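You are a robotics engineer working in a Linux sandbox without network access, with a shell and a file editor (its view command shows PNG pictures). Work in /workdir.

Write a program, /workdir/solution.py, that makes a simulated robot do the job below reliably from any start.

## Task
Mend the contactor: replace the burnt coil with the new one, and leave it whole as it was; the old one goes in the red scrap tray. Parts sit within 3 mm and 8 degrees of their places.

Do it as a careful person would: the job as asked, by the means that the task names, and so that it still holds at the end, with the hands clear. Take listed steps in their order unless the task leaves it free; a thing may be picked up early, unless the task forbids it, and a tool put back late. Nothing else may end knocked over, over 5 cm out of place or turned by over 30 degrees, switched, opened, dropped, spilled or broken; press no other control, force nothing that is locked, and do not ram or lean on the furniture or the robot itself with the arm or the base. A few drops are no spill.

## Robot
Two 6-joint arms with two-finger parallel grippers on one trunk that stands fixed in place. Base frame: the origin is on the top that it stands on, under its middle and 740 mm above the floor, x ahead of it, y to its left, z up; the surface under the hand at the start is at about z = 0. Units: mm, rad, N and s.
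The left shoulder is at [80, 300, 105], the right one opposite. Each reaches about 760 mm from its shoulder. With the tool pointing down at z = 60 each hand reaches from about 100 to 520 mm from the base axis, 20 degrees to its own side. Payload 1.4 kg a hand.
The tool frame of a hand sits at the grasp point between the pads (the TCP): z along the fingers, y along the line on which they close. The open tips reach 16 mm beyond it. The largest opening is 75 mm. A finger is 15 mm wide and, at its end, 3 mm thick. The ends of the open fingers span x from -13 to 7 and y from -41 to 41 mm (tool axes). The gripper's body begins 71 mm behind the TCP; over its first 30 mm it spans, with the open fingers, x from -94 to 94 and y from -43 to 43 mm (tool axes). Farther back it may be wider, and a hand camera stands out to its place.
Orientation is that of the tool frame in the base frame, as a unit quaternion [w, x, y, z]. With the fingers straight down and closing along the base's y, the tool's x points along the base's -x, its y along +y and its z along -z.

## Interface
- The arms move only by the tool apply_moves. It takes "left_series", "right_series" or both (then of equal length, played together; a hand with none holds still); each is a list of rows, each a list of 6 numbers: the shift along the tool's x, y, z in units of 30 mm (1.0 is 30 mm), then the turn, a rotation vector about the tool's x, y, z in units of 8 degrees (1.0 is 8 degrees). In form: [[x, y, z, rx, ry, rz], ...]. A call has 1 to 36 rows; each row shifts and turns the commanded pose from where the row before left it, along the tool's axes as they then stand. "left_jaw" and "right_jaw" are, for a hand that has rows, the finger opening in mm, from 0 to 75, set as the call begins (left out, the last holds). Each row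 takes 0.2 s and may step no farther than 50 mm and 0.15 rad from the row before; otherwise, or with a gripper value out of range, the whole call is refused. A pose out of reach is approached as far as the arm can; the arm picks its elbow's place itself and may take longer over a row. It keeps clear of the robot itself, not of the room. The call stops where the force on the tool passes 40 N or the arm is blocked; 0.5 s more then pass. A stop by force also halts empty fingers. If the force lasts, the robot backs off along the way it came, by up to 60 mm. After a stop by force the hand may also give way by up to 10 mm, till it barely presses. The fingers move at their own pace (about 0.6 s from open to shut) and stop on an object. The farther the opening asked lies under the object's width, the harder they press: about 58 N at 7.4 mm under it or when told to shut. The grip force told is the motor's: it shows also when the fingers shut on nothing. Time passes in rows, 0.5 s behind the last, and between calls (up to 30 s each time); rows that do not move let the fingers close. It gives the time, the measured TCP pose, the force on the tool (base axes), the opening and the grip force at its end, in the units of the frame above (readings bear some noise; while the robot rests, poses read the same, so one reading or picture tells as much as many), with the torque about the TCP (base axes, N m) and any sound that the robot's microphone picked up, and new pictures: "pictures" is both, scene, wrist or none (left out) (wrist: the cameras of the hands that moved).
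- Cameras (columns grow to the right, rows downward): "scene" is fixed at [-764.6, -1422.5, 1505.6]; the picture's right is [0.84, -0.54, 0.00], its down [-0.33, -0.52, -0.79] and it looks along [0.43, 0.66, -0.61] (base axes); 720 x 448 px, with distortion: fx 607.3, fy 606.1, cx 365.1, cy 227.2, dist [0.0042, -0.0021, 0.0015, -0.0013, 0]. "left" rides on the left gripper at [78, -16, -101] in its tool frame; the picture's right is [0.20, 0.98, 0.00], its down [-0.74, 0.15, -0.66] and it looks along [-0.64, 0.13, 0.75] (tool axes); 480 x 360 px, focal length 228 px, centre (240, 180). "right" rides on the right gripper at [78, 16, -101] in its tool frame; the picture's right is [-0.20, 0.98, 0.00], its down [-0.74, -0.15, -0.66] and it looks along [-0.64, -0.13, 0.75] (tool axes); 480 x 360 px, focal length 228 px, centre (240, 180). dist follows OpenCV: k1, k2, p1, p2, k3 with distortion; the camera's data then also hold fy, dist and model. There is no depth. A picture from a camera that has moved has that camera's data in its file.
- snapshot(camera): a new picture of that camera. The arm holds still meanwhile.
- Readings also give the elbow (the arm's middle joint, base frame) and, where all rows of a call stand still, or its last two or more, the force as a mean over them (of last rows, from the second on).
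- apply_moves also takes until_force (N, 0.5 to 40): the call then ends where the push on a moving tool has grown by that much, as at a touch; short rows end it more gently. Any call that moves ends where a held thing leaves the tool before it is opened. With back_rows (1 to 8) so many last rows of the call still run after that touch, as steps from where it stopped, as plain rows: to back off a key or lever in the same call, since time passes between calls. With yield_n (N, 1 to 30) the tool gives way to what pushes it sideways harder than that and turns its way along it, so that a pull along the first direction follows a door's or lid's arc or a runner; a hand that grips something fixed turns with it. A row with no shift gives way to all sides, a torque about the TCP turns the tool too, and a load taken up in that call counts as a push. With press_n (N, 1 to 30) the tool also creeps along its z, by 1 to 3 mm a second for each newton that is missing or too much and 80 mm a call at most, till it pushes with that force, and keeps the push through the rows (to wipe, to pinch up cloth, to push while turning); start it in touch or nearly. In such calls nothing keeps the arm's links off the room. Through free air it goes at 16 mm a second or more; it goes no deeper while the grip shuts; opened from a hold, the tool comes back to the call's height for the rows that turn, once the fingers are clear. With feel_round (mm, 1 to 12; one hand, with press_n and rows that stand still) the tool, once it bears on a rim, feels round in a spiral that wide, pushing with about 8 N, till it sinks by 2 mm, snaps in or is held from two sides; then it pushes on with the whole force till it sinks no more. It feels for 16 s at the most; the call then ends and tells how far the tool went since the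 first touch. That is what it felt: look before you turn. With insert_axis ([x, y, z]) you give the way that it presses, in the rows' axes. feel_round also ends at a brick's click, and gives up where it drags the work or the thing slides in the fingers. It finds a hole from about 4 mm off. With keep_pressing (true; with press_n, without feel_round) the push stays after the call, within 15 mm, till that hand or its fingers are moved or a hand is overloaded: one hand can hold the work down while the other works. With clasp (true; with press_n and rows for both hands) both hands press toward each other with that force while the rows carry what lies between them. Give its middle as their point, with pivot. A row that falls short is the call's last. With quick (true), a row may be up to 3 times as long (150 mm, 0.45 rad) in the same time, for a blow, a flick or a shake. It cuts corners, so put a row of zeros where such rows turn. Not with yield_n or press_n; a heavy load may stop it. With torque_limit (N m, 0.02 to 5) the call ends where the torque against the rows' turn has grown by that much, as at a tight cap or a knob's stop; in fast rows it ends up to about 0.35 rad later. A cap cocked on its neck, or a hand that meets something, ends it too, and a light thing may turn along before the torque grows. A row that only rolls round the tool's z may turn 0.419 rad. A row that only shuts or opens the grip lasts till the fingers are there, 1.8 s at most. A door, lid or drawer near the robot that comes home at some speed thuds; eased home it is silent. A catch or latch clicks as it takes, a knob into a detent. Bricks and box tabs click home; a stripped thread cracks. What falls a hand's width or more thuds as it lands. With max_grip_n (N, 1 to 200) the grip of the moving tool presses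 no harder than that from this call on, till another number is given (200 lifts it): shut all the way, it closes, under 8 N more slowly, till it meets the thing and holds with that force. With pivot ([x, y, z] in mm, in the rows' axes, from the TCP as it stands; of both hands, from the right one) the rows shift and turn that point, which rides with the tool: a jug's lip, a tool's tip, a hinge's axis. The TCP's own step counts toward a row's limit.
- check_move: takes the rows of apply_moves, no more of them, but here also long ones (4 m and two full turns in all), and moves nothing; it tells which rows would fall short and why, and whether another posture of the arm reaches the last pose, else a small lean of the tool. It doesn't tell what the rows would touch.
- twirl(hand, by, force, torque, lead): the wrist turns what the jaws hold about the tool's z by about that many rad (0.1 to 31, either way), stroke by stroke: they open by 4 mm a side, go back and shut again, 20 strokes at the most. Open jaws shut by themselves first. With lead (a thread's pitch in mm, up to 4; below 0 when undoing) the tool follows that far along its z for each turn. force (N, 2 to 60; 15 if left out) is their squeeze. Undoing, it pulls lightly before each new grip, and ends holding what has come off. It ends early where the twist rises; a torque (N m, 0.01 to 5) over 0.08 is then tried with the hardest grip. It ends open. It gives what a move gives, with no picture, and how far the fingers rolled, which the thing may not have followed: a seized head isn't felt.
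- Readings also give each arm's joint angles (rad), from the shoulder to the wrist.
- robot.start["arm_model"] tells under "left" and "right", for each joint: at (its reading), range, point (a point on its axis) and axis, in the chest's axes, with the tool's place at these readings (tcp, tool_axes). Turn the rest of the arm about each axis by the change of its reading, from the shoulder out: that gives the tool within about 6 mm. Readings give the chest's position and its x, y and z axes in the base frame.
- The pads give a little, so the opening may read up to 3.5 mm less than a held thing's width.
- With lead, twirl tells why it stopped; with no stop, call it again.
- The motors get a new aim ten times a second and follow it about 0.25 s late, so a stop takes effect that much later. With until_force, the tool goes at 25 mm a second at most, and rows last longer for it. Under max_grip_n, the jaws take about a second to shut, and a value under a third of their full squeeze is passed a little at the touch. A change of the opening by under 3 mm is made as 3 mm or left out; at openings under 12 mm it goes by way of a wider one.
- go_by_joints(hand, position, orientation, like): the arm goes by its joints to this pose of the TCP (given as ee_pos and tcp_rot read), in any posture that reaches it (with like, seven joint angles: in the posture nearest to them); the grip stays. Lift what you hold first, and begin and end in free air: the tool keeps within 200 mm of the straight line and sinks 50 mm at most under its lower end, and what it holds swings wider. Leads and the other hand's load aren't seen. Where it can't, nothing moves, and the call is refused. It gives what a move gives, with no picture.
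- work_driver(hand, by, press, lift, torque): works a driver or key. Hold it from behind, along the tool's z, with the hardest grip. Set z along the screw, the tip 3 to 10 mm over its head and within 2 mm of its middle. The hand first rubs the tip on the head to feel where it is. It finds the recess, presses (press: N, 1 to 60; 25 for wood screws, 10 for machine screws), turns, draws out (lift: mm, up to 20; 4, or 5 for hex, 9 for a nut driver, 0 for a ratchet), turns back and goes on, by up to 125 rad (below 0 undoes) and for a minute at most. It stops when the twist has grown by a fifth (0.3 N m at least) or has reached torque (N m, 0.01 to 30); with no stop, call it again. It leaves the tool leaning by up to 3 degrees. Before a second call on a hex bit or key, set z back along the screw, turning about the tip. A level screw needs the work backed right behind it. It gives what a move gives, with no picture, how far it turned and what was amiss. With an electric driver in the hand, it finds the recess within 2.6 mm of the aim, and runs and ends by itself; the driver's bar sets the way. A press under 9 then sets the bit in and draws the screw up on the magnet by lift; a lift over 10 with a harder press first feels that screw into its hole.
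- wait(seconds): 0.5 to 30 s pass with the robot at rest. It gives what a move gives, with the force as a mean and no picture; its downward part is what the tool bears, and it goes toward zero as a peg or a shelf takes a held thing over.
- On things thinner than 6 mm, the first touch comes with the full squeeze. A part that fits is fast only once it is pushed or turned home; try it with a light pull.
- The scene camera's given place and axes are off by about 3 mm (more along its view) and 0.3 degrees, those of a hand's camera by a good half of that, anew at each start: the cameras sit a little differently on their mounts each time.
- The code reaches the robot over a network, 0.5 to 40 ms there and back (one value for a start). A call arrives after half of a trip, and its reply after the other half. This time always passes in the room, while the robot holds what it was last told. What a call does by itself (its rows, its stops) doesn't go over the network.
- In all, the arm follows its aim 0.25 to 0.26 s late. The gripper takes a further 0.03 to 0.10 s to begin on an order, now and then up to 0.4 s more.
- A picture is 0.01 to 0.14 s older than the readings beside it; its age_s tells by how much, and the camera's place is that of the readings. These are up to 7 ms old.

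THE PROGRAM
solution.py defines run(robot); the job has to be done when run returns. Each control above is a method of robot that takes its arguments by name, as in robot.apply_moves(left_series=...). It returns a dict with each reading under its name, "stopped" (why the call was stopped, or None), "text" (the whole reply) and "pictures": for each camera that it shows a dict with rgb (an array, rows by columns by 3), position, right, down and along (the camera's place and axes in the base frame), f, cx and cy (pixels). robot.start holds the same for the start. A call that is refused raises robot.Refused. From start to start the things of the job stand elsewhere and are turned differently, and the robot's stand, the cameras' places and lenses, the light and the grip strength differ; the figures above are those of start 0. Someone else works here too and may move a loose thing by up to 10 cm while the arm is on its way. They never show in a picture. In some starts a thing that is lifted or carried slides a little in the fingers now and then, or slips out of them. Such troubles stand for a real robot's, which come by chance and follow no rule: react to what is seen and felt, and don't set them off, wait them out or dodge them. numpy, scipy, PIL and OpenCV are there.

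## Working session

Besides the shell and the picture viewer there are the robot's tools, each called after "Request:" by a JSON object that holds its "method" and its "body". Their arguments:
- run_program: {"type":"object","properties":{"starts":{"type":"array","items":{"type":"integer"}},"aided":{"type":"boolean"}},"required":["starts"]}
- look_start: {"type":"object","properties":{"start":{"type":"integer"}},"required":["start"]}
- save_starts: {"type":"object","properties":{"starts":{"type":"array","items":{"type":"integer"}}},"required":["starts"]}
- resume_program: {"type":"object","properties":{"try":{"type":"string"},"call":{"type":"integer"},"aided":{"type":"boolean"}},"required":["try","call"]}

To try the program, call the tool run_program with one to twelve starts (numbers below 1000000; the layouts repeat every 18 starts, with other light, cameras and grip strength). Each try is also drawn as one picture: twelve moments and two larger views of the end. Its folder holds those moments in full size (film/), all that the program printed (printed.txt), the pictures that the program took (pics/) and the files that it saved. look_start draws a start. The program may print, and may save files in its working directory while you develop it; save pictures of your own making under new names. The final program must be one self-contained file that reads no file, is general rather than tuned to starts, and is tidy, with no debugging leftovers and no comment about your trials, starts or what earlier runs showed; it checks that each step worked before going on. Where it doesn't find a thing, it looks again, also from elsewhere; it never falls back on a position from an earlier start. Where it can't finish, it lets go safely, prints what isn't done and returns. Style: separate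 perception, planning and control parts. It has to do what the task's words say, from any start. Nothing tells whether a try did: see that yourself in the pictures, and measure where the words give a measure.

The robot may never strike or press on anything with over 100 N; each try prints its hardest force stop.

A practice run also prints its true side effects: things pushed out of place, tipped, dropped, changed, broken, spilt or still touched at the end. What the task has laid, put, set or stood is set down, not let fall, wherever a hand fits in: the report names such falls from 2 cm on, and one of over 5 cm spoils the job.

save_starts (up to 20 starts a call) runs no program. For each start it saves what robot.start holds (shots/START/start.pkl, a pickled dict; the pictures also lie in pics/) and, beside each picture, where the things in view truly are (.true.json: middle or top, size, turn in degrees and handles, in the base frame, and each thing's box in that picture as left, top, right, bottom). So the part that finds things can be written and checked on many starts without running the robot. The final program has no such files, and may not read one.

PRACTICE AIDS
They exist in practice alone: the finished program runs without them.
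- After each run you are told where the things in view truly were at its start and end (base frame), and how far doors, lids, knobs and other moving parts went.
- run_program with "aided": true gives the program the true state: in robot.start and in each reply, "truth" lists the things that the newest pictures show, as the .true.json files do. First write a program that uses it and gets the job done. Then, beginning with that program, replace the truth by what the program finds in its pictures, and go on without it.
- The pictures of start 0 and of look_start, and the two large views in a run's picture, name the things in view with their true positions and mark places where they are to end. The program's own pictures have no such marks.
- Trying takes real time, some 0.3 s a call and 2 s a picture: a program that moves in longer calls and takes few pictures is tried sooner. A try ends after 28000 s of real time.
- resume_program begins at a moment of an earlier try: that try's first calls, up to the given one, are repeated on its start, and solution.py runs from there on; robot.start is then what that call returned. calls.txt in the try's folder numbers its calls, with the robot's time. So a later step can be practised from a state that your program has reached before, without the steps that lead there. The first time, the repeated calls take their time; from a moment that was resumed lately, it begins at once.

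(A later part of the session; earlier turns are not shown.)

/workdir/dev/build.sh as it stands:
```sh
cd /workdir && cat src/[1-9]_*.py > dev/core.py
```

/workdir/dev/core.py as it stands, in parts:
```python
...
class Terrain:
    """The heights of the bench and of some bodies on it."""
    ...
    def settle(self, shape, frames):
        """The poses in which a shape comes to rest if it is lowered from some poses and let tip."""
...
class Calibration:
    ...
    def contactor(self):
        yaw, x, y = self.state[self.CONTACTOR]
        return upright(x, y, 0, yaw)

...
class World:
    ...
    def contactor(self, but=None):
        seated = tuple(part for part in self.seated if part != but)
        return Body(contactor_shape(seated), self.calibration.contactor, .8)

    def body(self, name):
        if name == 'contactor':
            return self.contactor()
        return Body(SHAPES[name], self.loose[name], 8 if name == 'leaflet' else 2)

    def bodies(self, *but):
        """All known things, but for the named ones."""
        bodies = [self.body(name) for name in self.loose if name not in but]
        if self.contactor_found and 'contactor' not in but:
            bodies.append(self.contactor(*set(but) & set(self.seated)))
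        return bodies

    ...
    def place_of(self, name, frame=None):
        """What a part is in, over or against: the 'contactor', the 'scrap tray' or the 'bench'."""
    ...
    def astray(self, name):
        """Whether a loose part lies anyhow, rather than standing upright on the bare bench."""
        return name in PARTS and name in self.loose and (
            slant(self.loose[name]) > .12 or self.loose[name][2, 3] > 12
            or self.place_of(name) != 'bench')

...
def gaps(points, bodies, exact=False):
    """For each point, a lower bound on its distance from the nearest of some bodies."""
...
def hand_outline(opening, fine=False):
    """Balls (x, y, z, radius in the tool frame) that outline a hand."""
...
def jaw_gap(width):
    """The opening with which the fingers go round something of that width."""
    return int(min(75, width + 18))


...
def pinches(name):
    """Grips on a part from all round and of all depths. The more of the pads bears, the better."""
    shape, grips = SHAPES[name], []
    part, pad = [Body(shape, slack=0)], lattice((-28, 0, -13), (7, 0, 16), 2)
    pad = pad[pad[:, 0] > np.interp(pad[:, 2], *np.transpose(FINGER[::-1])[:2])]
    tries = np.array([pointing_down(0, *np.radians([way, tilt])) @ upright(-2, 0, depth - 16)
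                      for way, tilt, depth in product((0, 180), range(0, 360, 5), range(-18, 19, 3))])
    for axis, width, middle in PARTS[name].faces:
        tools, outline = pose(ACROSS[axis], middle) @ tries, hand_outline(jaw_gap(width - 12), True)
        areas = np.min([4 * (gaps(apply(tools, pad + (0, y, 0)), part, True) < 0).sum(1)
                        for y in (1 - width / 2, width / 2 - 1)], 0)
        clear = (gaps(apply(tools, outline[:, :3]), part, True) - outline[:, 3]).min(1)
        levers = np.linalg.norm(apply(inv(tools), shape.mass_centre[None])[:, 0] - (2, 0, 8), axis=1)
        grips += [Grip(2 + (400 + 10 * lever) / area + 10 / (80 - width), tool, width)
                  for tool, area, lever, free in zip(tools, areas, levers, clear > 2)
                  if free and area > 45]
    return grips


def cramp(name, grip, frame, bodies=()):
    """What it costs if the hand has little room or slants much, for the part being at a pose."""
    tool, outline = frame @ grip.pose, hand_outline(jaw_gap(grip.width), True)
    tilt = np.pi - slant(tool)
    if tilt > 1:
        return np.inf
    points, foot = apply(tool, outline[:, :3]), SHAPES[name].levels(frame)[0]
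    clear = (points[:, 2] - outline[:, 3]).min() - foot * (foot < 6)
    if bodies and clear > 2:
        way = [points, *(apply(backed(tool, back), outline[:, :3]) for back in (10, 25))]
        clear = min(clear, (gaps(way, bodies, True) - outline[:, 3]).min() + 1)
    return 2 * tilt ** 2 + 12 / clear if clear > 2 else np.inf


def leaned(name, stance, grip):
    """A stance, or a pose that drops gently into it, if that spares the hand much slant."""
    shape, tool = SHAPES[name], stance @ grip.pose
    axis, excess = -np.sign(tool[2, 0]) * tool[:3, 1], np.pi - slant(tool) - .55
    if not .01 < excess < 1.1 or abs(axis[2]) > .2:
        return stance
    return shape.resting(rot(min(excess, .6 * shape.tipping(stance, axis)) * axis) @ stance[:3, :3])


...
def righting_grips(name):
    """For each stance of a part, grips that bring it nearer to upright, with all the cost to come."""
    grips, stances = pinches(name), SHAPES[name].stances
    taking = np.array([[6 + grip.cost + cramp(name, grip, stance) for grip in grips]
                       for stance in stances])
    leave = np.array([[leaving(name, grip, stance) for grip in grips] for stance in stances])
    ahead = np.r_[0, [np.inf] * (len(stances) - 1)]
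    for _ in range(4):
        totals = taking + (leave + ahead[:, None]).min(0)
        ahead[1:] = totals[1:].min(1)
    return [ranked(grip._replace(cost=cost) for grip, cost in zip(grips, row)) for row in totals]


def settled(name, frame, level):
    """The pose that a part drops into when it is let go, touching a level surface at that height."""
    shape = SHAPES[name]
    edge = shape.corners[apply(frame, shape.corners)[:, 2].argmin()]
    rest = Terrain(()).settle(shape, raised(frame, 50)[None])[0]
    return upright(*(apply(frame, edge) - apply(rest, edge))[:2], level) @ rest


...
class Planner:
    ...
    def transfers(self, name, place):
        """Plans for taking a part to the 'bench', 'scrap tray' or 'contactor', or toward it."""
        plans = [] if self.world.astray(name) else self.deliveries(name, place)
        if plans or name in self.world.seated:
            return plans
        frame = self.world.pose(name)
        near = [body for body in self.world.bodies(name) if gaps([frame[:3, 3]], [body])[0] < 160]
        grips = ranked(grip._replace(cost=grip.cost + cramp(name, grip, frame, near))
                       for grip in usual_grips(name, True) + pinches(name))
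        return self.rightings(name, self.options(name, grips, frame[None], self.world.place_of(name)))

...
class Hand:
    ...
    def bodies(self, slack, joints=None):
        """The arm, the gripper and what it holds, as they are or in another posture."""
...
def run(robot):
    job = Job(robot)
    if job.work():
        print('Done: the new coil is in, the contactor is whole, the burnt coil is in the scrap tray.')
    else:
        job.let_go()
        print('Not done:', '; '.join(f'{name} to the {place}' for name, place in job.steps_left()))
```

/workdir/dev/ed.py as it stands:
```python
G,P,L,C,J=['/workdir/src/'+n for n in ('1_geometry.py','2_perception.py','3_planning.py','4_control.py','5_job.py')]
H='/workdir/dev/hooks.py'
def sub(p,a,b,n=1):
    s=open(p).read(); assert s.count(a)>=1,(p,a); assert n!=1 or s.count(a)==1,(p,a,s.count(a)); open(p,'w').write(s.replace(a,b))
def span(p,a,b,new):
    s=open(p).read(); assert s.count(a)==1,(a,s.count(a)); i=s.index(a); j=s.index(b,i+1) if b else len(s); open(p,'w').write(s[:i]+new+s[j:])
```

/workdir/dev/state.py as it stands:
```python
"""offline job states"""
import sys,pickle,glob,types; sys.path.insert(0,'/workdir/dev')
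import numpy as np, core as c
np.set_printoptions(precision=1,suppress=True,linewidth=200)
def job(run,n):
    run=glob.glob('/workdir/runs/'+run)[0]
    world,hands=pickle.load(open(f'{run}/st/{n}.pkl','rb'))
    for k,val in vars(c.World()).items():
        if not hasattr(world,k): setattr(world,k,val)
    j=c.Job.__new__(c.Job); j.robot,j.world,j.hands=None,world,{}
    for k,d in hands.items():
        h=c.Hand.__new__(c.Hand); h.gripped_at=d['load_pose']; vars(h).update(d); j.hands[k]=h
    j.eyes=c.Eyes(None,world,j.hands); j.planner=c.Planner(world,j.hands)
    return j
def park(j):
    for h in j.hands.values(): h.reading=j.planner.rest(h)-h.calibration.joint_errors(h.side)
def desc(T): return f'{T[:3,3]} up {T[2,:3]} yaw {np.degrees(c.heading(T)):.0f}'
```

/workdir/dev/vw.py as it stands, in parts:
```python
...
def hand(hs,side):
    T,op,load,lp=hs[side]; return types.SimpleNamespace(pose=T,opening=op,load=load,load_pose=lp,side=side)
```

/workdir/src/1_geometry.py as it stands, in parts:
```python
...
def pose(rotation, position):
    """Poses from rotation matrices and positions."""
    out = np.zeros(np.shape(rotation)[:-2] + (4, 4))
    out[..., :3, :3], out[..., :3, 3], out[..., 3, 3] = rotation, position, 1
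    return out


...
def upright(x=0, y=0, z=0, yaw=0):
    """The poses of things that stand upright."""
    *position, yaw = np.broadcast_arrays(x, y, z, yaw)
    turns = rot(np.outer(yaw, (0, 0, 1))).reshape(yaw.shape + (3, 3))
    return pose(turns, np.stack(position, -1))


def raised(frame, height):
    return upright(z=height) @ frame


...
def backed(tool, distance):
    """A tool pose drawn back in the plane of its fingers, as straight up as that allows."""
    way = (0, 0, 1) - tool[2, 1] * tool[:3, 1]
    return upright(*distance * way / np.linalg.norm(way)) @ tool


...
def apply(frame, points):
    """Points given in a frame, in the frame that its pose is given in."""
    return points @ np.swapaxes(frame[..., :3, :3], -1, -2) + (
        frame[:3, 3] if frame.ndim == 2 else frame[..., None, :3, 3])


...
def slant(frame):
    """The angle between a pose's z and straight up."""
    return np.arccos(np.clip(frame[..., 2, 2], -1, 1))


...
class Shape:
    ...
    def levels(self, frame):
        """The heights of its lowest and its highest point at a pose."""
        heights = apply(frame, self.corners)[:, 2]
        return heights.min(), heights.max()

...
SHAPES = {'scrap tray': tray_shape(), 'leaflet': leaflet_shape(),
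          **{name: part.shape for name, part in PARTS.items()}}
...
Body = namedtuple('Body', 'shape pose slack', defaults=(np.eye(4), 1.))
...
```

```bash
cd /workdir/dev; python - <<'E'
from ed import *
span(L,"def cramp(","def leaned(",'''def cramp(name, grip, frame, bodies=()):
    """What it costs if the hand slants much, or has little room on its way down to a part at a pose."""
    tool, outline = frame @ grip.pose, hand_outline(jaw_gap(grip.width), True)
    tilt = np.pi - slant(tool)
    if tilt > 1:
        return np.inf
    points, foot = apply(tool, outline[:, :3]), SHAPES[name].levels(frame)[0]
    clear = (points[:, 2] - outline[:, 3]).min() - foot * (foot < 6)
    if bodies and clear > 2:
        way = [points, *(apply(backed(tool, back), outline[:, :3]) for back in (6, 14, 25))]
        clear = min(clear, (gaps(way, bodies, True) - outline[:, 3]).min() + 1)
    return 2 * tilt ** 2 + 15 / clear if clear > 2 else np.inf


''')
sub(L,'''    taking = np.array([[6 + grip.cost + cramp(name, grip, stance) for grip in grips]
                       for stance in stances])''','''    taking = np.array([[6 + grip.cost + cramp(name, grip, stance, [Body(SHAPES[name], stance)])
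                        for grip in grips] for stance in stances])''')
sub(L,"near = [body for body in self.world.bodies(name) if gaps([frame[:3, 3]], [body])[0] < 160]","near = [body for body in self.world.bodies(name) if gaps([frame[:3, 3]], [body])[0] < 160]\n        near.append(Body(SHAPES[name], frame))")
sub(L,"range(0, 360, 5), range(-18, 19, 3))])","range(0, 360, 6), range(-18, 19, 3))])")
E
sh build.sh; cat > cover_test.py <<'E'
"""cover_test.py seed count: random fallen poses -> is there a chain of plans to upright?"""
from state import *
import time,copy
seed,count=map(int,sys.argv[1:3]); rng=np.random.default_rng(seed)
runs=[f'021_start{s}' for s in (0,1,2,4,7,9,11,13,14,15,16,17)]
def scene(run,name):
    """a state of that run in which the part is in the hand"""
    fs=sorted(int(f.split('/')[-1][:-4]) for f in glob.glob(f'/workdir/runs/{run}/st/*.pkl')); rng.shuffle(fs)
    for n in fs[:80]:
        j=job(run,n)
        for h in j.hands.values():
            if h.load==name and name not in j.world.seated and name not in j.world.loose and not j.world.lost: p=h.held_pose; h.load=None; return j,p
    return None,None
stats={}
for k in range(count):
    name=rng.choice(list(c.PARTS),p=[.27,.25,.28,.1,.1]); run=rng.choice(runs); j,p=scene(run,name)
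    if j is None: continue
    park(j); w=j.world; sh=c.SHAPES[name]; mix=rng.random()
    mid=p[:2,3]*mix+w.calibration.contactor[:2,3]*(1-mix)+rng.normal(size=2)*35
    T=c.upright(*mid,300,rng.uniform(0,6.3))@c.pose(c.Rotation.random(random_state=int(rng.integers(1e9))).as_matrix(),(0,0,0))
    ter=c.Terrain([b for b in w.bodies(name,'leaflet')])
    for _ in range(3): T=ter.settle(sh,c.raised(T,30)[None])[0]
    if c.gaps(c.apply(T,sh.skin),[c.Body(c.MAST),c.Body(c.FEET),w.body('leaflet')]).min()<0: continue
    w.loose[name]=T; w.tumbled.add(name); out=[]; t0=time.time(); first=desc(T); place=w.place_of(name)
    for step in range(5):
        if not w.astray(name): break
        plans=j.planner.transfers(name,'bench')
        if not plans: out.append('NONE'); break
        pl=plans[0]; out.append(f'{pl.cost:.0f}{pl.hand.side[0]}w{pl.grip.width}')
        w.loose[name]=c.settled(name,pl.target,0)
    else: out.append('LOOP')
    print(run[4:],name,place,first,out,f'{time.time()-t0:.0f}s',flush=True)
E
export OMP_NUM_THREADS=1 OPENBLAS_NUM_THREADS=1; timeout 550 python cover_test.py 0 60 > /tmp/a.txt & timeout 550 python cover_test.py 1 60 > /tmp/b.txt; wait; cat /tmp/a.txt /tmp/b.txt | sed -E 's/ +/ /g' | sort -k2,3 | cut -c1-150
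```

```text
start17 armature bench [101.3 66.7 30. ] up [-0. 0. 1.] yaw -94 ['19lw20'] 1s
start7 armature bench [290.4 104.5 10.8] up [ 0. -1. 0.1] yaw 69 ['NONE'] 0s
start7 armature bench [295.4 32.7 23. ] up [ 0. -0. -1.] yaw -50 ['64lw58', '27lw58'] 1s
start7 armature bench [349.1 133.6 10. ] up [ 0. -1. -0.] yaw -6 ['23lw58'] 0s
start1 armature contactor [192.1 -31. 19.9] up [ 0. -0.9 -0.5] yaw 37 ['44lw23', '19lw58'] 1s
start1 armature contactor [276.1 7.3 70.8] up [ 0.3 -0.6 -0.7] yaw -9 ['52lw58', '19lw58'] 1s
start1 armature contactor [313.8 37.3 63.1] up [-0.1 0.3 1. ] yaw 3 ['10rw20'] 1s
start11 armature contactor [ 140.8 -216.2 72.6] up [0. 1. 0.1] yaw 142 ['30rw58'] 0s
start11 armature contactor [ 174.3 -239.2 81.7] up [-0.1 -0.5 -0.9] yaw 2 ['54lw58', '20lw58'] 1s
start11 armature contactor [ 190. -134.3 22.4] up [-0.1 0.9 -0.4] yaw 159 ['46lw23', '25lw58'] 2s
start11 armature contactor [ 237. -201.9 80.5] up [-0.2 0.8 -0.6] yaw -22 ['38rw58'] 1s
start11 armature contactor [ 241. -153.7 18.6] up [-0. 1. 0.1] yaw 151 ['25rw58'] 0s
start11 armature contactor [ 252.4 -108.6 4.3] up [-0. -0.4 0.9] yaw 44 ['16rw20'] 0s
start14 armature contactor [ 248.3 -130. 37.1] up [0.1 1. 0.2] yaw 153 ['25lw58'] 0s
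start14 armature contactor [ 272.9 -108.7 82.6] up [-0.1 -0.1 -1. ] yaw -168 ['61rw58', '31lw58'] 1s
start14 armature contactor [ 330.6 -139.1 19.4] up [ 0. 0.9 -0.5] yaw 57 ['47rw23', '23rw58'] 0s
start14 armature contactor [247.7 -52.1 86.7] up [-0.5 0.8 -0.1] yaw 57 ['49rw23', '25rw58'] 2s
start14 armature contactor [310.4 -51.6 82.2] up [-0. -0.8 -0.6] yaw 19 ['39lw58'] 1s
start15 armature contactor [ 142.5 -163. 35. ] up [-0.1 0.8 -0.6] yaw 46 ['60lw58', '23lw58'] 1s
start15 armature contactor [ 154.3 -301.4 4.3] up [ 0.1 -0. 1. ] yaw 87 ['NONE'] 0s
start16 armature contactor [ 220.3 -154.7 28.4] up [-0.5 0.7 0.6] yaw -59 ['15lw20'] 1s
start17 armature contactor [206.6 5.9 10.5] up [-0. 0.2 1. ] yaw -118 ['19lw20'] 0s
start17 armature contactor [224.6 19.4 21.1] up [ 0. 1. -0.1] yaw -50 ['58lw23', '33lw58'] 1s
start2 armature contactor [341. 69.7 34.2] up [-0.1 -0. -1. ] yaw -0 ['55lw58', '20rw58'] 1s
start2 armature contactor [392.4 81. 51.1] up [-0.2 0.4 -0.9] yaw -147 ['54lw58', '20rw58'] 1s
start2 armature contactor [393.4 94.6 62.6] up [0. 0.2 1. ] yaw -141 ['12lw20'] 1s
start4 armature contactor [ 183.3 -116.1 32.5] up [-0. -0.7 -0.7] yaw 147 ['54rw58', '20lw58'] 1s
start4 armature contactor [ 212.1 -157.4 20.9] up [ 0.1 -1. 0. ] yaw 13 ['62rw58', '28lw58'] 1s
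start7 armature contactor [208.4 -50.5 72.3] up [ 0. -1. 0.1] yaw -51 ['21lw58'] 0s
start7 armature contactor [209.6 -68.8 86. ] up [ 0. -0.5 -0.9] yaw -177 ['60lw58', '27lw58'] 1s
start7 armature contactor [314.1 31.3 25.2] up [ 0. 0.4 -0.9] yaw -126 ['64lw58', '27lw58'] 0s
start9 armature contactor [289. 39.9 63.1] up [-0.1 0.1 1. ] yaw -28 ['7lw20'] 1s
start9 armature contactor [300.4 21.9 60.4] up [ 0. -0.3 0.9] yaw -170 ['10rw20'] 1s
start1 burnt coil contactor [315.5 -21. 31.6] up [-0. 1. 0.] yaw -112 ['15rw38'] 1s
start11 burnt coil scrap tray [ 133.3 -488.1 35.6] up [-0.6 -0. 0.8] yaw -6 ['17rw46'] 3s
start17 burnt coil scrap tray [ 347.5 -193.6 19. ] up [-1. -0. 0.] yaw -32 ['38rw46'] 3s
start4 burnt coil contactor [216.2 -75.2 82.4] up [-0.5 0.9 0.1] yaw -52 ['19rw38'] 1s
start7 burnt coil bench [ 208.6 -232.8 0. ] up [ 0. -0. 1.] yaw 4 [] 0s
start7 burnt coil scrap tray [ 174.9 -229.5 30.2] up [ 0. 0. -1.] yaw -130 ['61rw38', '20lw38'] 2s
start9 burnt coil scrap tray [ 311.7 -197. -0.3] up [-0. -0. 1.] yaw -64 ['13rw46'] 1s
start11 contact carrier contactor [ 183.6 -208.7 78.5] up [-0. 0. 1.] yaw -10 ['14rw36'] 1s
start15 contact carrier bench [165.8 -45.9 25.4] up [-0.7 -0. 0.7] yaw -15 ['16rw36'] 1s
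start15 contact carrier bench [235.4 31.7 0. ] up [-0. -0. 1.] yaw 23 [] 0s
start15 contact carrier contactor [ 172.7 -165.4 75.1] up [-0.8 -0.6 -0.1] yaw 100 ['21lw68'] 1s
start15 contact carrier contactor [ 194. -107.1 17.7] up [-0.1 -0.8 0.6] yaw 173 ['18rw68'] 5s
start16 contact carrier contactor [ 211.9 -146.4 35.9] up [ 0.8 -0.1 0.6] yaw 125 ['15rw36'] 1s
start16 contact carrier contactor [ 234.2 -188.4 6.4] up [0.1 0.1 1. ] yaw 45 ['14rw36'] 1s
start16 contact carrier contactor [172.1 -91.3 103.9] up [ 0. -0.8 -0.5] yaw -139 ['22rw68'] 6s
start17 contact carrier bench [ 275. -170.8 0. ] up [0. 0. 1.] yaw 82 [] 0s
start2 contact carrier contactor [273.5 120.6 34.3] up [-0. 0.6 -0.8] yaw -84 ['36lw20', '13rw36'] 4s
start4 contact carrier contactor [ 233.7 -139.8 96. ] up [ 0.3 -0.3 0.9] yaw -43 ['16rw10'] 1s
start4 contact carrier contactor [ 288.1 -151.7 17. ] up [-0.3 0.2 0.9] yaw -51 ['12rw36'] 1s
start7 contact carrier bench [ 210.3 -157.6 0. ] up [-0. -0. 1.] yaw 10 [] 0s
start9 contact carrier contactor [209. 53.6 30.3] up [-0.1 0.7 -0.7] yaw -119 ['24lw68'] 1s
start7 cover bench [284.3 154.3 29.1] up [-0. 1. -0.] yaw -76 ['18lw44'] 0s
start9 cover bench [370.5 188.3 30. ] up [0.1 0.9 0.5] yaw -109 ['15lw44'] 0s
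start0 cover contactor [197.2 54.9 126.6] up [ 1. -0. 0.2] yaw -176 ['32lw58', '12lw58'] 6s
start0 cover contactor [286.1 119.8 108.6] up [ 0.3 -0. -1. ] yaw 32 ['43lw58', '40lw58', '40lw58', '40lw58', '40lw58', 'LOOP'] 9s
start0 cover contactor [340.5 115.4 70.2] up [0.1 0.3 0.9] yaw 9 ['11lw58'] 2s
start0 cover contactor [372.3 101.4 162.2] up [ 0.3 -0.8 -0.5] yaw 152 ['43lw58', '16lw58'] 4s
start1 cover contactor [295. 46.2 190.8] up [-0.6 0. -0.8] yaw 73 ['42lw58', '41lw58', '41lw58', '41lw58', '41lw58', 'LOOP'] 12s
start1 cover contactor [359.3 24.9 167.4] up [ 0.6 -0.3 -0.7] yaw 81 ['31lw58', '11lw58'] 4s
start11 cover contactor [ 201. -249.1 81.6] up [-0.1 0.8 -0.5] yaw -11 ['NONE'] 0s
start11 cover contactor [ 244.2 -155.8 57.3] up [ 0. 0.9 -0.4] yaw 123 ['NONE'] 0s
start11 cover contactor [ 298.4 -154.9 103.3] up [ 0.7 0.7 -0.1] yaw -88 ['22rw58'] 1s
start11 cover contactor [ 316.3 -183.4 81.2] up [ 0.2 1. -0.1] yaw -84 ['21rw44'] 0s
start13 cover contactor [230.9 118.6 99.5] up [-0. -0. -1.] yaw 139 ['44lw58', '44lw58', '44lw58', '44lw58', '44lw58', 'LOOP'] 8s
start13 cover contactor [234.1 64.9 162.1] up [-0.1 0.9 -0.5] yaw 122 ['NONE'] 0s
start13 cover contactor [254. 160.2 67.1] up [ 0.1 0.9 -0.4] yaw -0 ['NONE'] 0s
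start13 cover contactor [305.6 112.1 167.3] up [-0.4 0. -0.9] yaw 91 ['44lw58', '44lw58', '44lw58', '44lw58', '44lw58', 'LOOP'] 8s
start14 cover contactor [ 255.9 -189.3 104.7] up [ 0.4 0.6 -0.7] yaw 145 ['32rw58', '29lw58', '14rw58'] 5s
start14 cover contactor [ 343.4 -196.3 29.1] up [ 0. 1. -0.] yaw -44 ['16rw44'] 0s
start14 cover contactor [ 367.3 -155.5 72. ] up [1. 0. 0.1] yaw -41 ['13rw58'] 2s
start15 cover contactor [ 192.9 -131.6 97.6] up [ 0. -0.1 -1. ] yaw -179 ['39rw58', '13lw58'] 3s
start16 cover contactor [ 146.3 -147.8 118.5] up [-0.2 0.9 0.3] yaw 140 ['17lw44'] 0s
start16 cover contactor [ 184.5 -185.2 149.3] up [-1. 0.2 -0.1] yaw -162 ['12lw58'] 2s
start16 cover contactor [ 209.2 -175.1 106.2] up [ 0.8 -0.2 0.6] yaw -17 ['10lw58'] 2s
start2 cover contactor [276.1 79.2 168. ] up [ 0.7 -0.1 -0.7] yaw 12 ['35rw58', '11lw58'] 4s
start2 cover contactor [311.6 33.2 66.9] up [-0.4 -0.1 0.9] yaw 79 ['6lw58'] 2s
start2 cover contactor [361.6 160.5 143.5] up [-0.7 -0.1 -0.7] yaw 10 ['30lw58', '9lw58'] 4s
start2 cover contactor [378.1 232.5 88.1] up [-0. 0. -1.] yaw 60 ['38lw58', '13rw58'] 4s
start2 cover contactor [379.5 69.8 103.1] up [-0.1 0.7 0.7] yaw -166 ['8lw58'] 2s
start4 cover contactor [ 261.2 -147.4 129.8] up [ 0.5 -0.8 0. ] yaw 36 ['17lw44'] 0s
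start4 cover contactor [242.9 -59.4 116.7] up [-0. 0.3 -0.9] yaw -176 ['45rw58', '12lw58'] 3s
start4 cover contactor [274. -82. 131.3] up [ 0.3 -0.9 0.2] yaw 160 ['44rw44', '17lw44'] 1s
start4 cover contactor [276.9 9.7 91.7] up [-0.5 0.2 -0.8] yaw 66 ['41lw58', '14lw58'] 3s
start7 cover contactor [ 194.8 -128. 160.7] up [ 0.1 0.8 -0.5] yaw -154 ['36rw58', '11lw58'] 6s
start7 cover contactor [195.1 70.7 54.5] up [-1. 0.2 -0. ] yaw -67 ['19rw58'] 2s
start7 cover contactor [207.3 40.3 34.9] up [-0.1 -1. 0. ] yaw 77 ['20lw44'] 0s
start9 cover contactor [247.1 104.8 159.7] up [ 0.6 -0.5 -0.7] yaw -126 ['40lw58', '17lw58'] 4s
start16 cover scrap tray [ 230.7 -245.7 90.8] up [-0.2 0. -1. ] yaw 79 ['37rw58', '11lw58'] 4s
start1 new coil contactor [338.7 33.5 80.7] up [-0.9 0.1 0.3] yaw 105 ['11lw46'] 1s
start15 new coil contactor [ 124.4 -239.2 43.9] up [ 0.7 -0. -0.8] yaw -10 ['NONE'] 1s
start15 new coil contactor [ 173.3 -275.1 29.3] up [-1. 0.1 -0.3] yaw 91 ['29rw46'] 1s
start15 new coil contactor [ 219.3 -154.4 37.9] up [0.7 0.7 0.1] yaw 77 ['20lw46'] 1s
start16 new coil contactor [139.7 -89.7 57. ] up [-0.4 -0.8 0.5] yaw 4 ['11lw38'] 3s
start17 new coil contactor [152.5 -51.7 46.3] up [ 0. -0.5 -0.8] yaw -127 ['36lw38', '15lw38'] 2s
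start17 new coil contactor [226. -67.9 80. ] up [-0.9 0.2 -0.3] yaw 103 ['15rw46'] 1s
start2 new coil contactor [379.7 110.4 64.3] up [-0.8 0.2 0.6] yaw 151 ['12lw46'] 4s
```

```bash
cd /workdir && wc -l src/*.py && cat src/1_geometry.py
```

```text
   468 src/1_geometry.py
   721 src/2_perception.py
   424 src/3_planning.py
   228 src/4_control.py
   407 src/5_job.py
  2248 total
"""Mend the contactor: swap its burnt coil for the new one and scrap the burnt one.

Things are found by matching their models to pictures, and the same pictures
correct the arms' readings. The file has five parts: geometry and models,
perception, planning, control, and the job. Units are mm, rad and N; a pose is
a 4 x 4 matrix, in the base frame unless another is named.
"""
from collections import namedtuple
from contextlib import suppress
from functools import cached_property, lru_cache
from itertools import product

import cv2
import numpy as np
from scipy.spatial import ConvexHull, cKDTree
from scipy.spatial.transform import Rotation


class Trouble(Exception):
    """A step did not work out."""


# =============================================================================
# Geometry and models
# =============================================================================

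def rot(vector):
    """Rotation matrices of rotation vectors."""
    return Rotation.from_rotvec(vector).as_matrix()


def rotvec(matrix):
    """Rotation vectors of rotation matrices."""
    return Rotation.from_matrix(matrix).as_rotvec()


def pose(rotation, position):
    """Poses from rotation matrices and positions."""
    out = np.zeros(np.shape(rotation)[:-2] + (4, 4))
    out[..., :3, :3], out[..., :3, 3], out[..., 3, 3] = rotation, position, 1
    return out


def pose_from_axes(axes, position):
    """The pose whose x, y and z lie nearest to three rounded axes."""
    u, _, v = np.linalg.svd(np.transpose(axes))
    return pose(u @ v, position)


def upright(x=0, y=0, z=0, yaw=0):
    """The poses of things that stand upright."""
    *position, yaw = np.broadcast_arrays(x, y, z, yaw)
    turns = rot(np.outer(yaw, (0, 0, 1))).reshape(yaw.shape + (3, 3))
    return pose(turns, np.stack(position, -1))


def raised(frame, height):
    return upright(z=height) @ frame


def levelled(frame):
    """The nearest pose that stands upright on the bench."""
    return upright(*frame[:2, 3], 0, heading(frame))


def backed(tool, distance):
    """A tool pose drawn back in the plane of its fingers, as straight up as that allows."""
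    way = (0, 0, 1) - tool[2, 1] * tool[:3, 1]
    return upright(*distance * way / np.linalg.norm(way)) @ tool


def pointing_down(position, yaw=0, tilt=0):
    """A tool pose with the fingers down, their tips tilted forward along the heading yaw."""
    return pose(rot([0, 0, yaw]) @ rot([0, np.pi - tilt, 0]), position)


def inv(frame):
    return np.linalg.inv(frame)


def apply(frame, points):
    """Points given in a frame, in the frame that its pose is given in."""
    return points @ np.swapaxes(frame[..., :3, :3], -1, -2) + (
        frame[:3, 3] if frame.ndim == 2 else frame[..., None, :3, 3])


def twisted(frame, twist, centre):
    """A pose turned about a centre by twist[:3] and shifted by twist[3:]."""
    turn = rot(twist[:3])
    return pose(turn, centre - turn @ centre + twist[3:]) @ frame


def twist_between(first, second, centre):
    """The twist about a centre that takes the first pose to the second."""
    change = second @ inv(first)
    return np.r_[rotvec(change[:3, :3]), apply(change, centre) - centre]


def wrap(angle):
    return (angle + np.pi) % (2 * np.pi) - np.pi


def heading(frame):
    return np.arctan2(frame[1, 0], frame[0, 0])


def slant(frame):
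    """The angle between a pose's z and straight up."""
    return np.arccos(np.clip(frame[..., 2, 2], -1, 1))


def rectangle(x0, x1, y0, y1):
    return [(x0, y0), (x1, y0), (x1, y1), (x0, y1)]


def polygon(x, y, radius, sides):
    angles = np.arange(sides) * 2 * np.pi / sides
    return np.c_[x + radius * np.cos(angles), y + radius * np.sin(angles)]


def cuboid(x0, x1, y0, y1, z0, z1):
    return np.array(list(product((x0, x1), (y0, y1), (z0, z1))), float)


def lattice(low, high, spacing):
    """Points that fill a box, no farther apart than the spacing."""
    lines = [np.linspace(a, b, int(np.ceil((b - a) / spacing)) + 1) for a, b in zip(low, high)]
    return np.array(list(product(*lines)))


def hull_planes(solids):
    """The outward face planes of convex solids, padded to one length."""
    faces = [np.unique(ConvexHull(solid).equations.round(5), axis=0) for solid in solids]
    most = max(map(len, faces))
    return np.array([np.resize(face, (most, 4)) for face in faces], np.float32)


# Typical colour, and the spread of its brightness and of its hue (on a log scale).
MATERIALS = {
    'bench': ((194, 149, 108), .4, .08),
    'plate': ((113, 118, 120), .3, .045),
    'paper': ((200, 189, 172), .3, .04),
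    'black': ((58, 55, 53), .5, .05),
    'steel': ((140, 135, 130), .75, .09),
    'grey': ((165, 158, 147), .3, .04),
    'red': ((128, 48, 35), .35, .15),
    'tray': ((153, 38, 30), .45, .22),
    'copper': ((191, 101, 53), .5, .27),
    'yellow': ((178, 142, 35), .4, .21),
    'burnt': ((45, 35, 29), .5, .085),
    'hole': ((19, 15, 13), .6, .085),
    'brass': ((103, 81, 26), .7, .38),
}
# How the strong colours look where they catch the light.
SHEEN = {'red': (180, 92, 78), 'tray': (206, 84, 78), 'copper': (255, 230, 205),
         'yellow': (232, 200, 92)}
BENCH = 0
GLOSSY = ('steel', 'copper', 'brass')


class Shape:
    """A thing as convex solids of known materials, and the edges that show on it."""

    def __init__(self):
        self.solids, self.materials, self.edges = [], [], []

    def solid(self, material, corners):
        self.solids.append(np.array(corners, float))
        self.materials.append(list(MATERIALS).index(material))

    def line(self, *points):
        self.edges += zip(points, points[1:])

    def prism(self, material, outline, z0, z1, show='top sides foot'):
        low, high = ([(x, y, z) for x, y in outline] for z in (z0, z1))
        self.solid(material, low + high)
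        if 'top' in show:
            self.line(*high, high[0])
        if 'foot' in show:
            self.line(*low, low[0])
        if 'sides' in show:
            self.edges += zip(low, high)

    def box(self, material, x0, x1, y0, y1, z0, z1, show='top sides foot'):
        self.prism(material, rectangle(x0, x1, y0, y1), z0, z1, show)

    def patch(self, material, x0, x1, y0, y1, z):
        self.box(material, x0, x1, y0, y1, z - .5, z + .05, 'top')

    def rod(self, start, end, radius):
        along = np.subtract(end, start) / np.linalg.norm(np.subtract(end, start))
        ring = polygon(0, 0, radius, 8) @ np.linalg.svd(along[None])[2][1:]
        self.solid('black', np.r_[ring + start, ring + end])

    def include(self, other, height, with_edges):
        """Add another shape that sits at some height in this one."""
        self.solids += [solid + (0, 0, height) for solid in other.solids]
        self.materials += list(other.materials)
        if with_edges:
            self.edges += list(other.edges + (0, 0, height))

    def finish(self, bulk=None, mass_height=0, hollow=None):
        """Close the shape. Its bulk is the coarse outline that a hand keeps clear of."""
        self.edges = np.array(self.edges, float).reshape(-1, 2, 3)
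        self.materials = np.array(self.materials)
        self.planes = hull_planes(self.solids)
        self.corners = np.vstack(self.solids)
        self.low, self.high = self.corners.min(0), self.corners.max(0)
        self.centre, self.size = (self.low + self.high) / 2, (self.high - self.low).max()
        self.bulk = hull_planes(bulk or [cuboid(*np.c_[self.low, self.high].ravel())])
        self.mass_centre, self.hollow = np.array([0, 0, mass_height]), hollow
        return self

    @cached_property
    def skin(self):
        """Points all over a shape that is made of boxes."""
        points = []
        for solid in self.solids:
            low, high = solid.min(0), solid.max(0)
            filling = lattice(low, high, 3 + self.size / 16)
            points += list(filling[((filling == low) | (filling == high)).any(1)])
        points = np.unique(np.round(points, 1), axis=0)
        if self.hollow is not None:
            planes = hull_planes([self.hollow])[0]
            points = points[(points @ planes[:, :3].T + planes[:, 3]).max(1) > 0]
        return points

    def levels(self, frame):
        """The heights of its lowest and its highest point at a pose."""
        heights = apply(frame, self.corners)[:, 2]
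        return heights.min(), heights.max()

    def resting(self, turn):
        """The pose, turned so, in which it touches the bench with its middle over the origin."""
        frame = pose(turn, -turn @ self.centre)
        return raised(frame, -self.levels(frame)[0])

    def tipping(self, stance, axis):
        """How far it can be leaned from a stance about an axis, and still drop back, but not far."""
        angles = np.arange(0, 1.6, .03)
        ups = (rot(np.outer(angles, axis)) @ stance[:3, :3])[:, 2]
        heights = ((self.mass_centre - self.corners) @ ups.T).max(0)
        return angles[np.argmax((np.diff(heights, append=0) < 0) | (heights > heights[0] + 16))]

    @cached_property
    def stances(self):
        """The poses about the origin in which it rests firmly on the bench, upright first."""
        downs = np.unique((50 * hull_planes([self.corners])[0, :, :3]).round(), axis=0)
        turns = [Rotation.align_vectors((0, 0, -1), down)[0].as_matrix()
                 for down in sorted(downs, key=lambda down: down[2])]
        return [stance for stance in map(self.resting, turns) if min(
            self.tipping(stance, way * axis) for way in (-1, 1) for axis in np.eye(3)[:2]) > .05]


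# Each model has its origin under its middle. The contactor's parts are long in x.

def cover_shape():
    shape = Shape()
    shape.box('grey', -50, 50, -29, 29, 0, 72.3)
    shape.box('black', -22, 22, -22.4, 22.4, 72.3, 88.1)
    for x, (y0, y1) in product((-50.05, 50.05), ((-24, -12), (-6, 6), (12, 24))):
        shape.box('black', .98 * x, x, y0, y1, 50, 64.2, '')
        shape.line((x, y0, 50), (x, y1, 50), (x, y1, 64.2), (x, y0, 64.2), (x, y0, 50))
    hollow = np.r_[cuboid(-46, 46, -26, 26, -1, 0), cuboid(-20, 20, -20, 20, 0, 80)]
    return shape.finish(mass_height=49, hollow=hollow)


def carrier_shape():
    shape = Shape()
    shape.box('red', -34, 34, -18, 18, 0, 18.6)
    shape.box('copper', -5, 5, -5, 5, 18.6, 38.5, 'top sides')
    for y in (-12, 0, 12):
        shape.box('copper', -31.2, 31.2, y - 3.6, y + 3.6, 18.6, 19.8, 'top')
    return shape.finish(mass_height=11)


def armature_shape():
    shape = Shape()
    shape.box('steel', -29.2, 29.2, -10, 10, 9.3, 23, 'top sides')
    shape.box('steel', -7, 7, -10, 10, 0, 9.3, 'sides foot')
    for side in (-1, 1):
        shape.box('steel', side * 29.2, side * 44, -7.1, 7.1, 9.3, 11, 'top')
        shape.box('steel', side * 20.7, side * 29.2, -10, 10, 0, 9.3, 'sides foot')
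        for y in (-10, 10):
            shape.line((side * 7, y, 9.3), (side * 20.7, y, 9.3))
    return shape.finish(mass_height=13)


def coil_shape(material, bore):
    shape = Shape()
    shape.box(material, -19, 19, -23.1, 23.1, 0, 30.1)
    shape.patch(bore, -8.6, 8.6, -11.2, 11.2, 30.1)
    for side in (-1, 1):
        shape.patch('brass', -5.8, 5.8, side * 14, side * 21, 30.1)
    return shape.finish(mass_height=15)


def tray_shape():
    shape = Shape()
    shape.box('tray', -75, 75, -60, 60, 0, 3, 'foot')
    for side in (-1, 1):
        shape.box('tray', side * 71, side * 75, -60, 60, 3, 40, '')
        shape.box('tray', -75, 75, side * 56, side * 60, 3, 40, '')
    rim = [(x, y, 40) for x, y in rectangle(-75, 75, -60, 60)]
    shape.line(*rim, rim[0])
    shape.edges += [((x, y, 0), (x, y, z)) for x, y, z in rim]
    return shape.finish(shape.solids[1:])


def leaflet_shape():
    """A leaning card on a flat foot, with the boldest of its illustrations."""
    shape = Shape()
    for material, relief, outline in (
            ('paper', 0, rectangle(-210, 210, 5, 267)),
            ('black', .5, rectangle(-171, -80, 16, 106)),
            ('black', .5, ((197, 175), (157, 202), (106, 184), (145, 158))),
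            ('black', .5, ((95, 46), (59, 64), (-8, 74), (-44, 60), (18, 19))),
            ('yellow', .5, rectangle(29, 73, 166, 195))):
        face = [(z * .566 - 100 - relief, y, z) for y, z in outline]
        shape.solid(material, face + [(x + 3, y, z) for x, y, z in face])
        shape.line(*face, face[0])
    shape.box('paper', -90, 96, -210, 210, 0, 3, 'top')
    return shape.finish([np.vstack(shape.solids)])


# seat: height of its foot in the contactor; grip: height of the usual grasp point over its foot;
# gates: heights over the seat at which it is lined up on its way in; faces: pairs of flat faces
# to close on, the usual pair first, each as (the axis across them, their distance, their middle).
Part = namedtuple('Part', 'shape seat grip gates faces')
COIL_FACES = (('y', 46, (0, 0, 15)), ('x', 38, (0, 0, 15)), ('z', 30, (0, 0, 15)))
PARTS = {
    'cover': Part(cover_shape(), 26, 54, (98, 47, 19), (
        ('y', 58, (0, 0, 45)), ('y', 58, (-25, 0, 36)), ('y', 58, (25, 0, 36)), ('x', 44, (0, 0, 80)))),
    'contact carrier': Part(carrier_shape(), 71, 20.5, (26, 12), (
        ('y', 36, (0, 0, 9)), ('x', 68, (0, 0, 9)), ('x', 10, (0, 0, 30)), ('y', 10, (0, 0, 30)),
        ('z', 20, (-21, 0, 10)), ('z', 20, (21, 0, 10)))),
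    'armature': Part(armature_shape(), 55.5, 24, (26, 10), (
        ('y', 20, (0, 0, 15)), ('x', 58, (0, 0, 17)), ('x', 58, (0, 0, 3)), ('z', 23, (0, 0, 11.5)))),
    'burnt coil': Part(coil_shape('burnt', 'hole'), 31, 22, (46, 26), COIL_FACES),
    'new coil': Part(coil_shape('yellow', 'brass'), 31, 22, (46, 26), COIL_FACES),
}
SHAPES = {'scrap tray': tray_shape(), 'leaflet': leaflet_shape(),
          **{name: part.shape for name, part in PARTS.items()}}
TRAY_FLOOR = 3
MENDED = ('new coil', 'armature', 'contact carrier', 'cover')


@lru_cache
def contactor_shape(seated):
    """The base on its plate with the named parts in it. Only fixed edges count."""
    shape = Shape()
    shape.box('plate', -83.9, 83.9, -74, 74, 0, 8.5, 'top foot')
    shape.patch('paper', -82.3, -72.3, -56, 56, 8.6)
    shape.box('black', -49.8, 49.8, -29, 29, 8.5, 25.1)
    shape.box('black', -47, 47, -26, 26, 25.1, 30, '')
    shape.box('steel', -5.6, 5.6, -8.6, 8.6, 31, 52.5, 'top')
    for i in (-1, 1):
        shape.box('steel', i * 21.1, i * 29.2, -10, 10, 31, 51.5, 'top sides')
        shape.prism('steel', polygon(i * 38, 0, 5.5, 8), 31, 64.4, 'top')
        for j in (-1, 1):
            shape.prism('steel', polygon(i * 76.1, j * 66.3, 5, 8), 8.5, 11.2, 'top')
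            shape.box('steel', i * 23.2, i * 37, j * 29, j * 44.6, 8.5, 12.3, '')
            shape.line(*[(i * x, j * y, 12.3)
                         for x, y in ((23.2, 31), (23.2, 44.6), (37, 44.6), (37, 31))])
    for name in seated:
        shape.include(PARTS[name].shape, PARTS[name].seat, name == 'cover')
    top = max(solid[:, 2].max() for solid in shape.solids)
    return shape.finish([cuboid(-84, 84, -74, 74, 0, 12), cuboid(-50, 50, -29, 29, 0, top)])


# Sections of a finger, from the tip back: z, x of its far side, y of its inner and outer side.
FINGER = ((16, -2, 0, 2), (-13, -28, 0, 7), (-50, -58, 2, 24), (-72, -58, 2, 27))


@lru_cache
def gripper_shape(opening):
    """The gripper in the tool frame."""
    shape = Shape()
    for side in (-1, 1):
        sections = [[(x, side * (opening / 2 + y), z) for x in (far, 7) for y in (inner, outer)]
                    for z, far, inner, outer in FINGER]
        for first, second in zip(sections, sections[1:]):
            shape.solid('black', first + second)
    shape.box('black', -90, 8, -46, 46, -101, -64, '')
    return shape.finish(shape.solids)


def rods_shape(rods, boxes=()):
    """A piece of the robot: round rods, each given by its ends and its radius, and boxes."""
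    shape = Shape()
    for rod in rods:
        shape.rod(*rod)
    for box in boxes:
        shape.box('black', *box, '')
    return shape.finish(shape.solids)


MAST = rods_shape([((0, 0, 0), (0, 0, 50), 47), ((0, 0, 50), (0, 0, 90), 36),
                   ((0, 0, 85), (-165, 0, 541), 21), ((-165, 0, 541), (-165, 0, 660), 23),
                   ((-121, -68, 661), (-121, 68, 661), 36)])
FEET = rods_shape([((60, y, 0), (60, y, 130), 55) for y in (-300, 300)],
                  [(24, 96, y - 100, y + 100, 0, 35) for y in (-300, 300)])

# A shape at a pose, and by how much it may reach beyond its model.
Body = namedtuple('Body', 'shape pose slack', defaults=(np.eye(4), 1.))

HANDS = {'left': 1, 'right': -1}
JOINTS = [0, 1, 3, 4, 5, 6]


class Kinematics:
    """One arm's joints and tool pose. Every method also takes arrays of postures or poses."""

    def __init__(self, start, side):
        model, chest = start['arm_model'][side], np.array(start['chest position'])
        self.home, self.limits, points, axes = (
            np.array(model[key], float)[JOINTS] for key in ('at', 'range', 'point', 'axis'))
        self.points = points + chest
        self.axes = axes / np.linalg.norm(axes, axis=1, keepdims=True)
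        self.home_tool = pose_from_axes(model['tool_axes'], model['tcp'] + chest)
        self.foot = self.points[0] * (1, 1, 0)

    def chain(self, joints):
        """The tool pose, and a point and the direction of each joint's axis."""
        turn = rot((self.axes * (joints - self.home)[..., None]).reshape(-1, 3))
        turn = turn.reshape(np.shape(joints) + (3, 3))
        links = pose(turn, self.points - (turn @ self.points[..., None])[..., 0])
        for i in range(1, 6):
            links[..., i, :, :] = links[..., i - 1, :, :] @ links[..., i, :, :]
        points = (links[..., :3, :3] @ self.points[..., None])[..., 0] + links[..., :3, 3]
        axes = (links[..., :3, :3] @ self.axes[..., None])[..., 0]
        return links[..., 5, :, :] @ self.home_tool, points, axes

    def tool(self, joints):
        return self.chain(joints)[0]

    def solve(self, target):
        """The joints for a tool pose, and their room to the limits (negative: out of reach)."""
        targets = target.reshape(-1, 4, 4)
        joints = np.tile(self.home, (len(targets), 1))
        joints[:, 0] = np.arctan2(*(targets[:, :3, 3] - self.foot)[:, 1::-1].T)
        todo = np.arange(len(targets))
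        for _ in range(25):
            tool, points, axes = self.chain(joints[todo])
            turn = rotvec(targets[todo, :3, :3] @ tool[:, :3, :3].transpose(0, 2, 1))
            error = np.c_[targets[todo, :3, 3] - tool[:, :3, 3], 200 * turn]
            effect = np.concatenate([np.cross(axes, tool[:, None, :3, 3] - points), 200 * axes], 2)
            step = np.linalg.solve(effect @ effect.transpose(0, 2, 1) + 25 * np.eye(6),
                                   effect @ error[..., None])[..., 0]
            joints[todo] += step / np.maximum(1, 2 * np.abs(step).max(1, keepdims=True))
            todo = todo[np.linalg.norm(error, axis=1) > .1]
            if not len(todo):
                break
        room = self.room(joints)
        room[todo] = -1
        return joints.reshape(target.shape[:-2] + (6,)), room.reshape(target.shape[:-2])

    def room(self, joints):
        return np.minimum(joints - self.limits[:, 0], self.limits[:, 1] - joints).min(-1)

    def links(self, joints):
        """The arm from its foot to the gripper, as one shape."""
        tool, (_, shoulder, elbow, wrist, _, _), _ = self.chain(joints)
        return rods_shape([(self.foot, shoulder + (0, 0, 30), 45),
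                           (shoulder, elbow + .15 * (elbow - shoulder), 43),
                           (elbow + .15 * (elbow - wrist), wrist + .12 * (wrist - elbow), 46),
                           (wrist, apply(tool, np.array([-44, 0, -90])), 45),
                           (*apply(tool, np.array([[0, 0, -115], [98, 0, -105]])), 24)])
```

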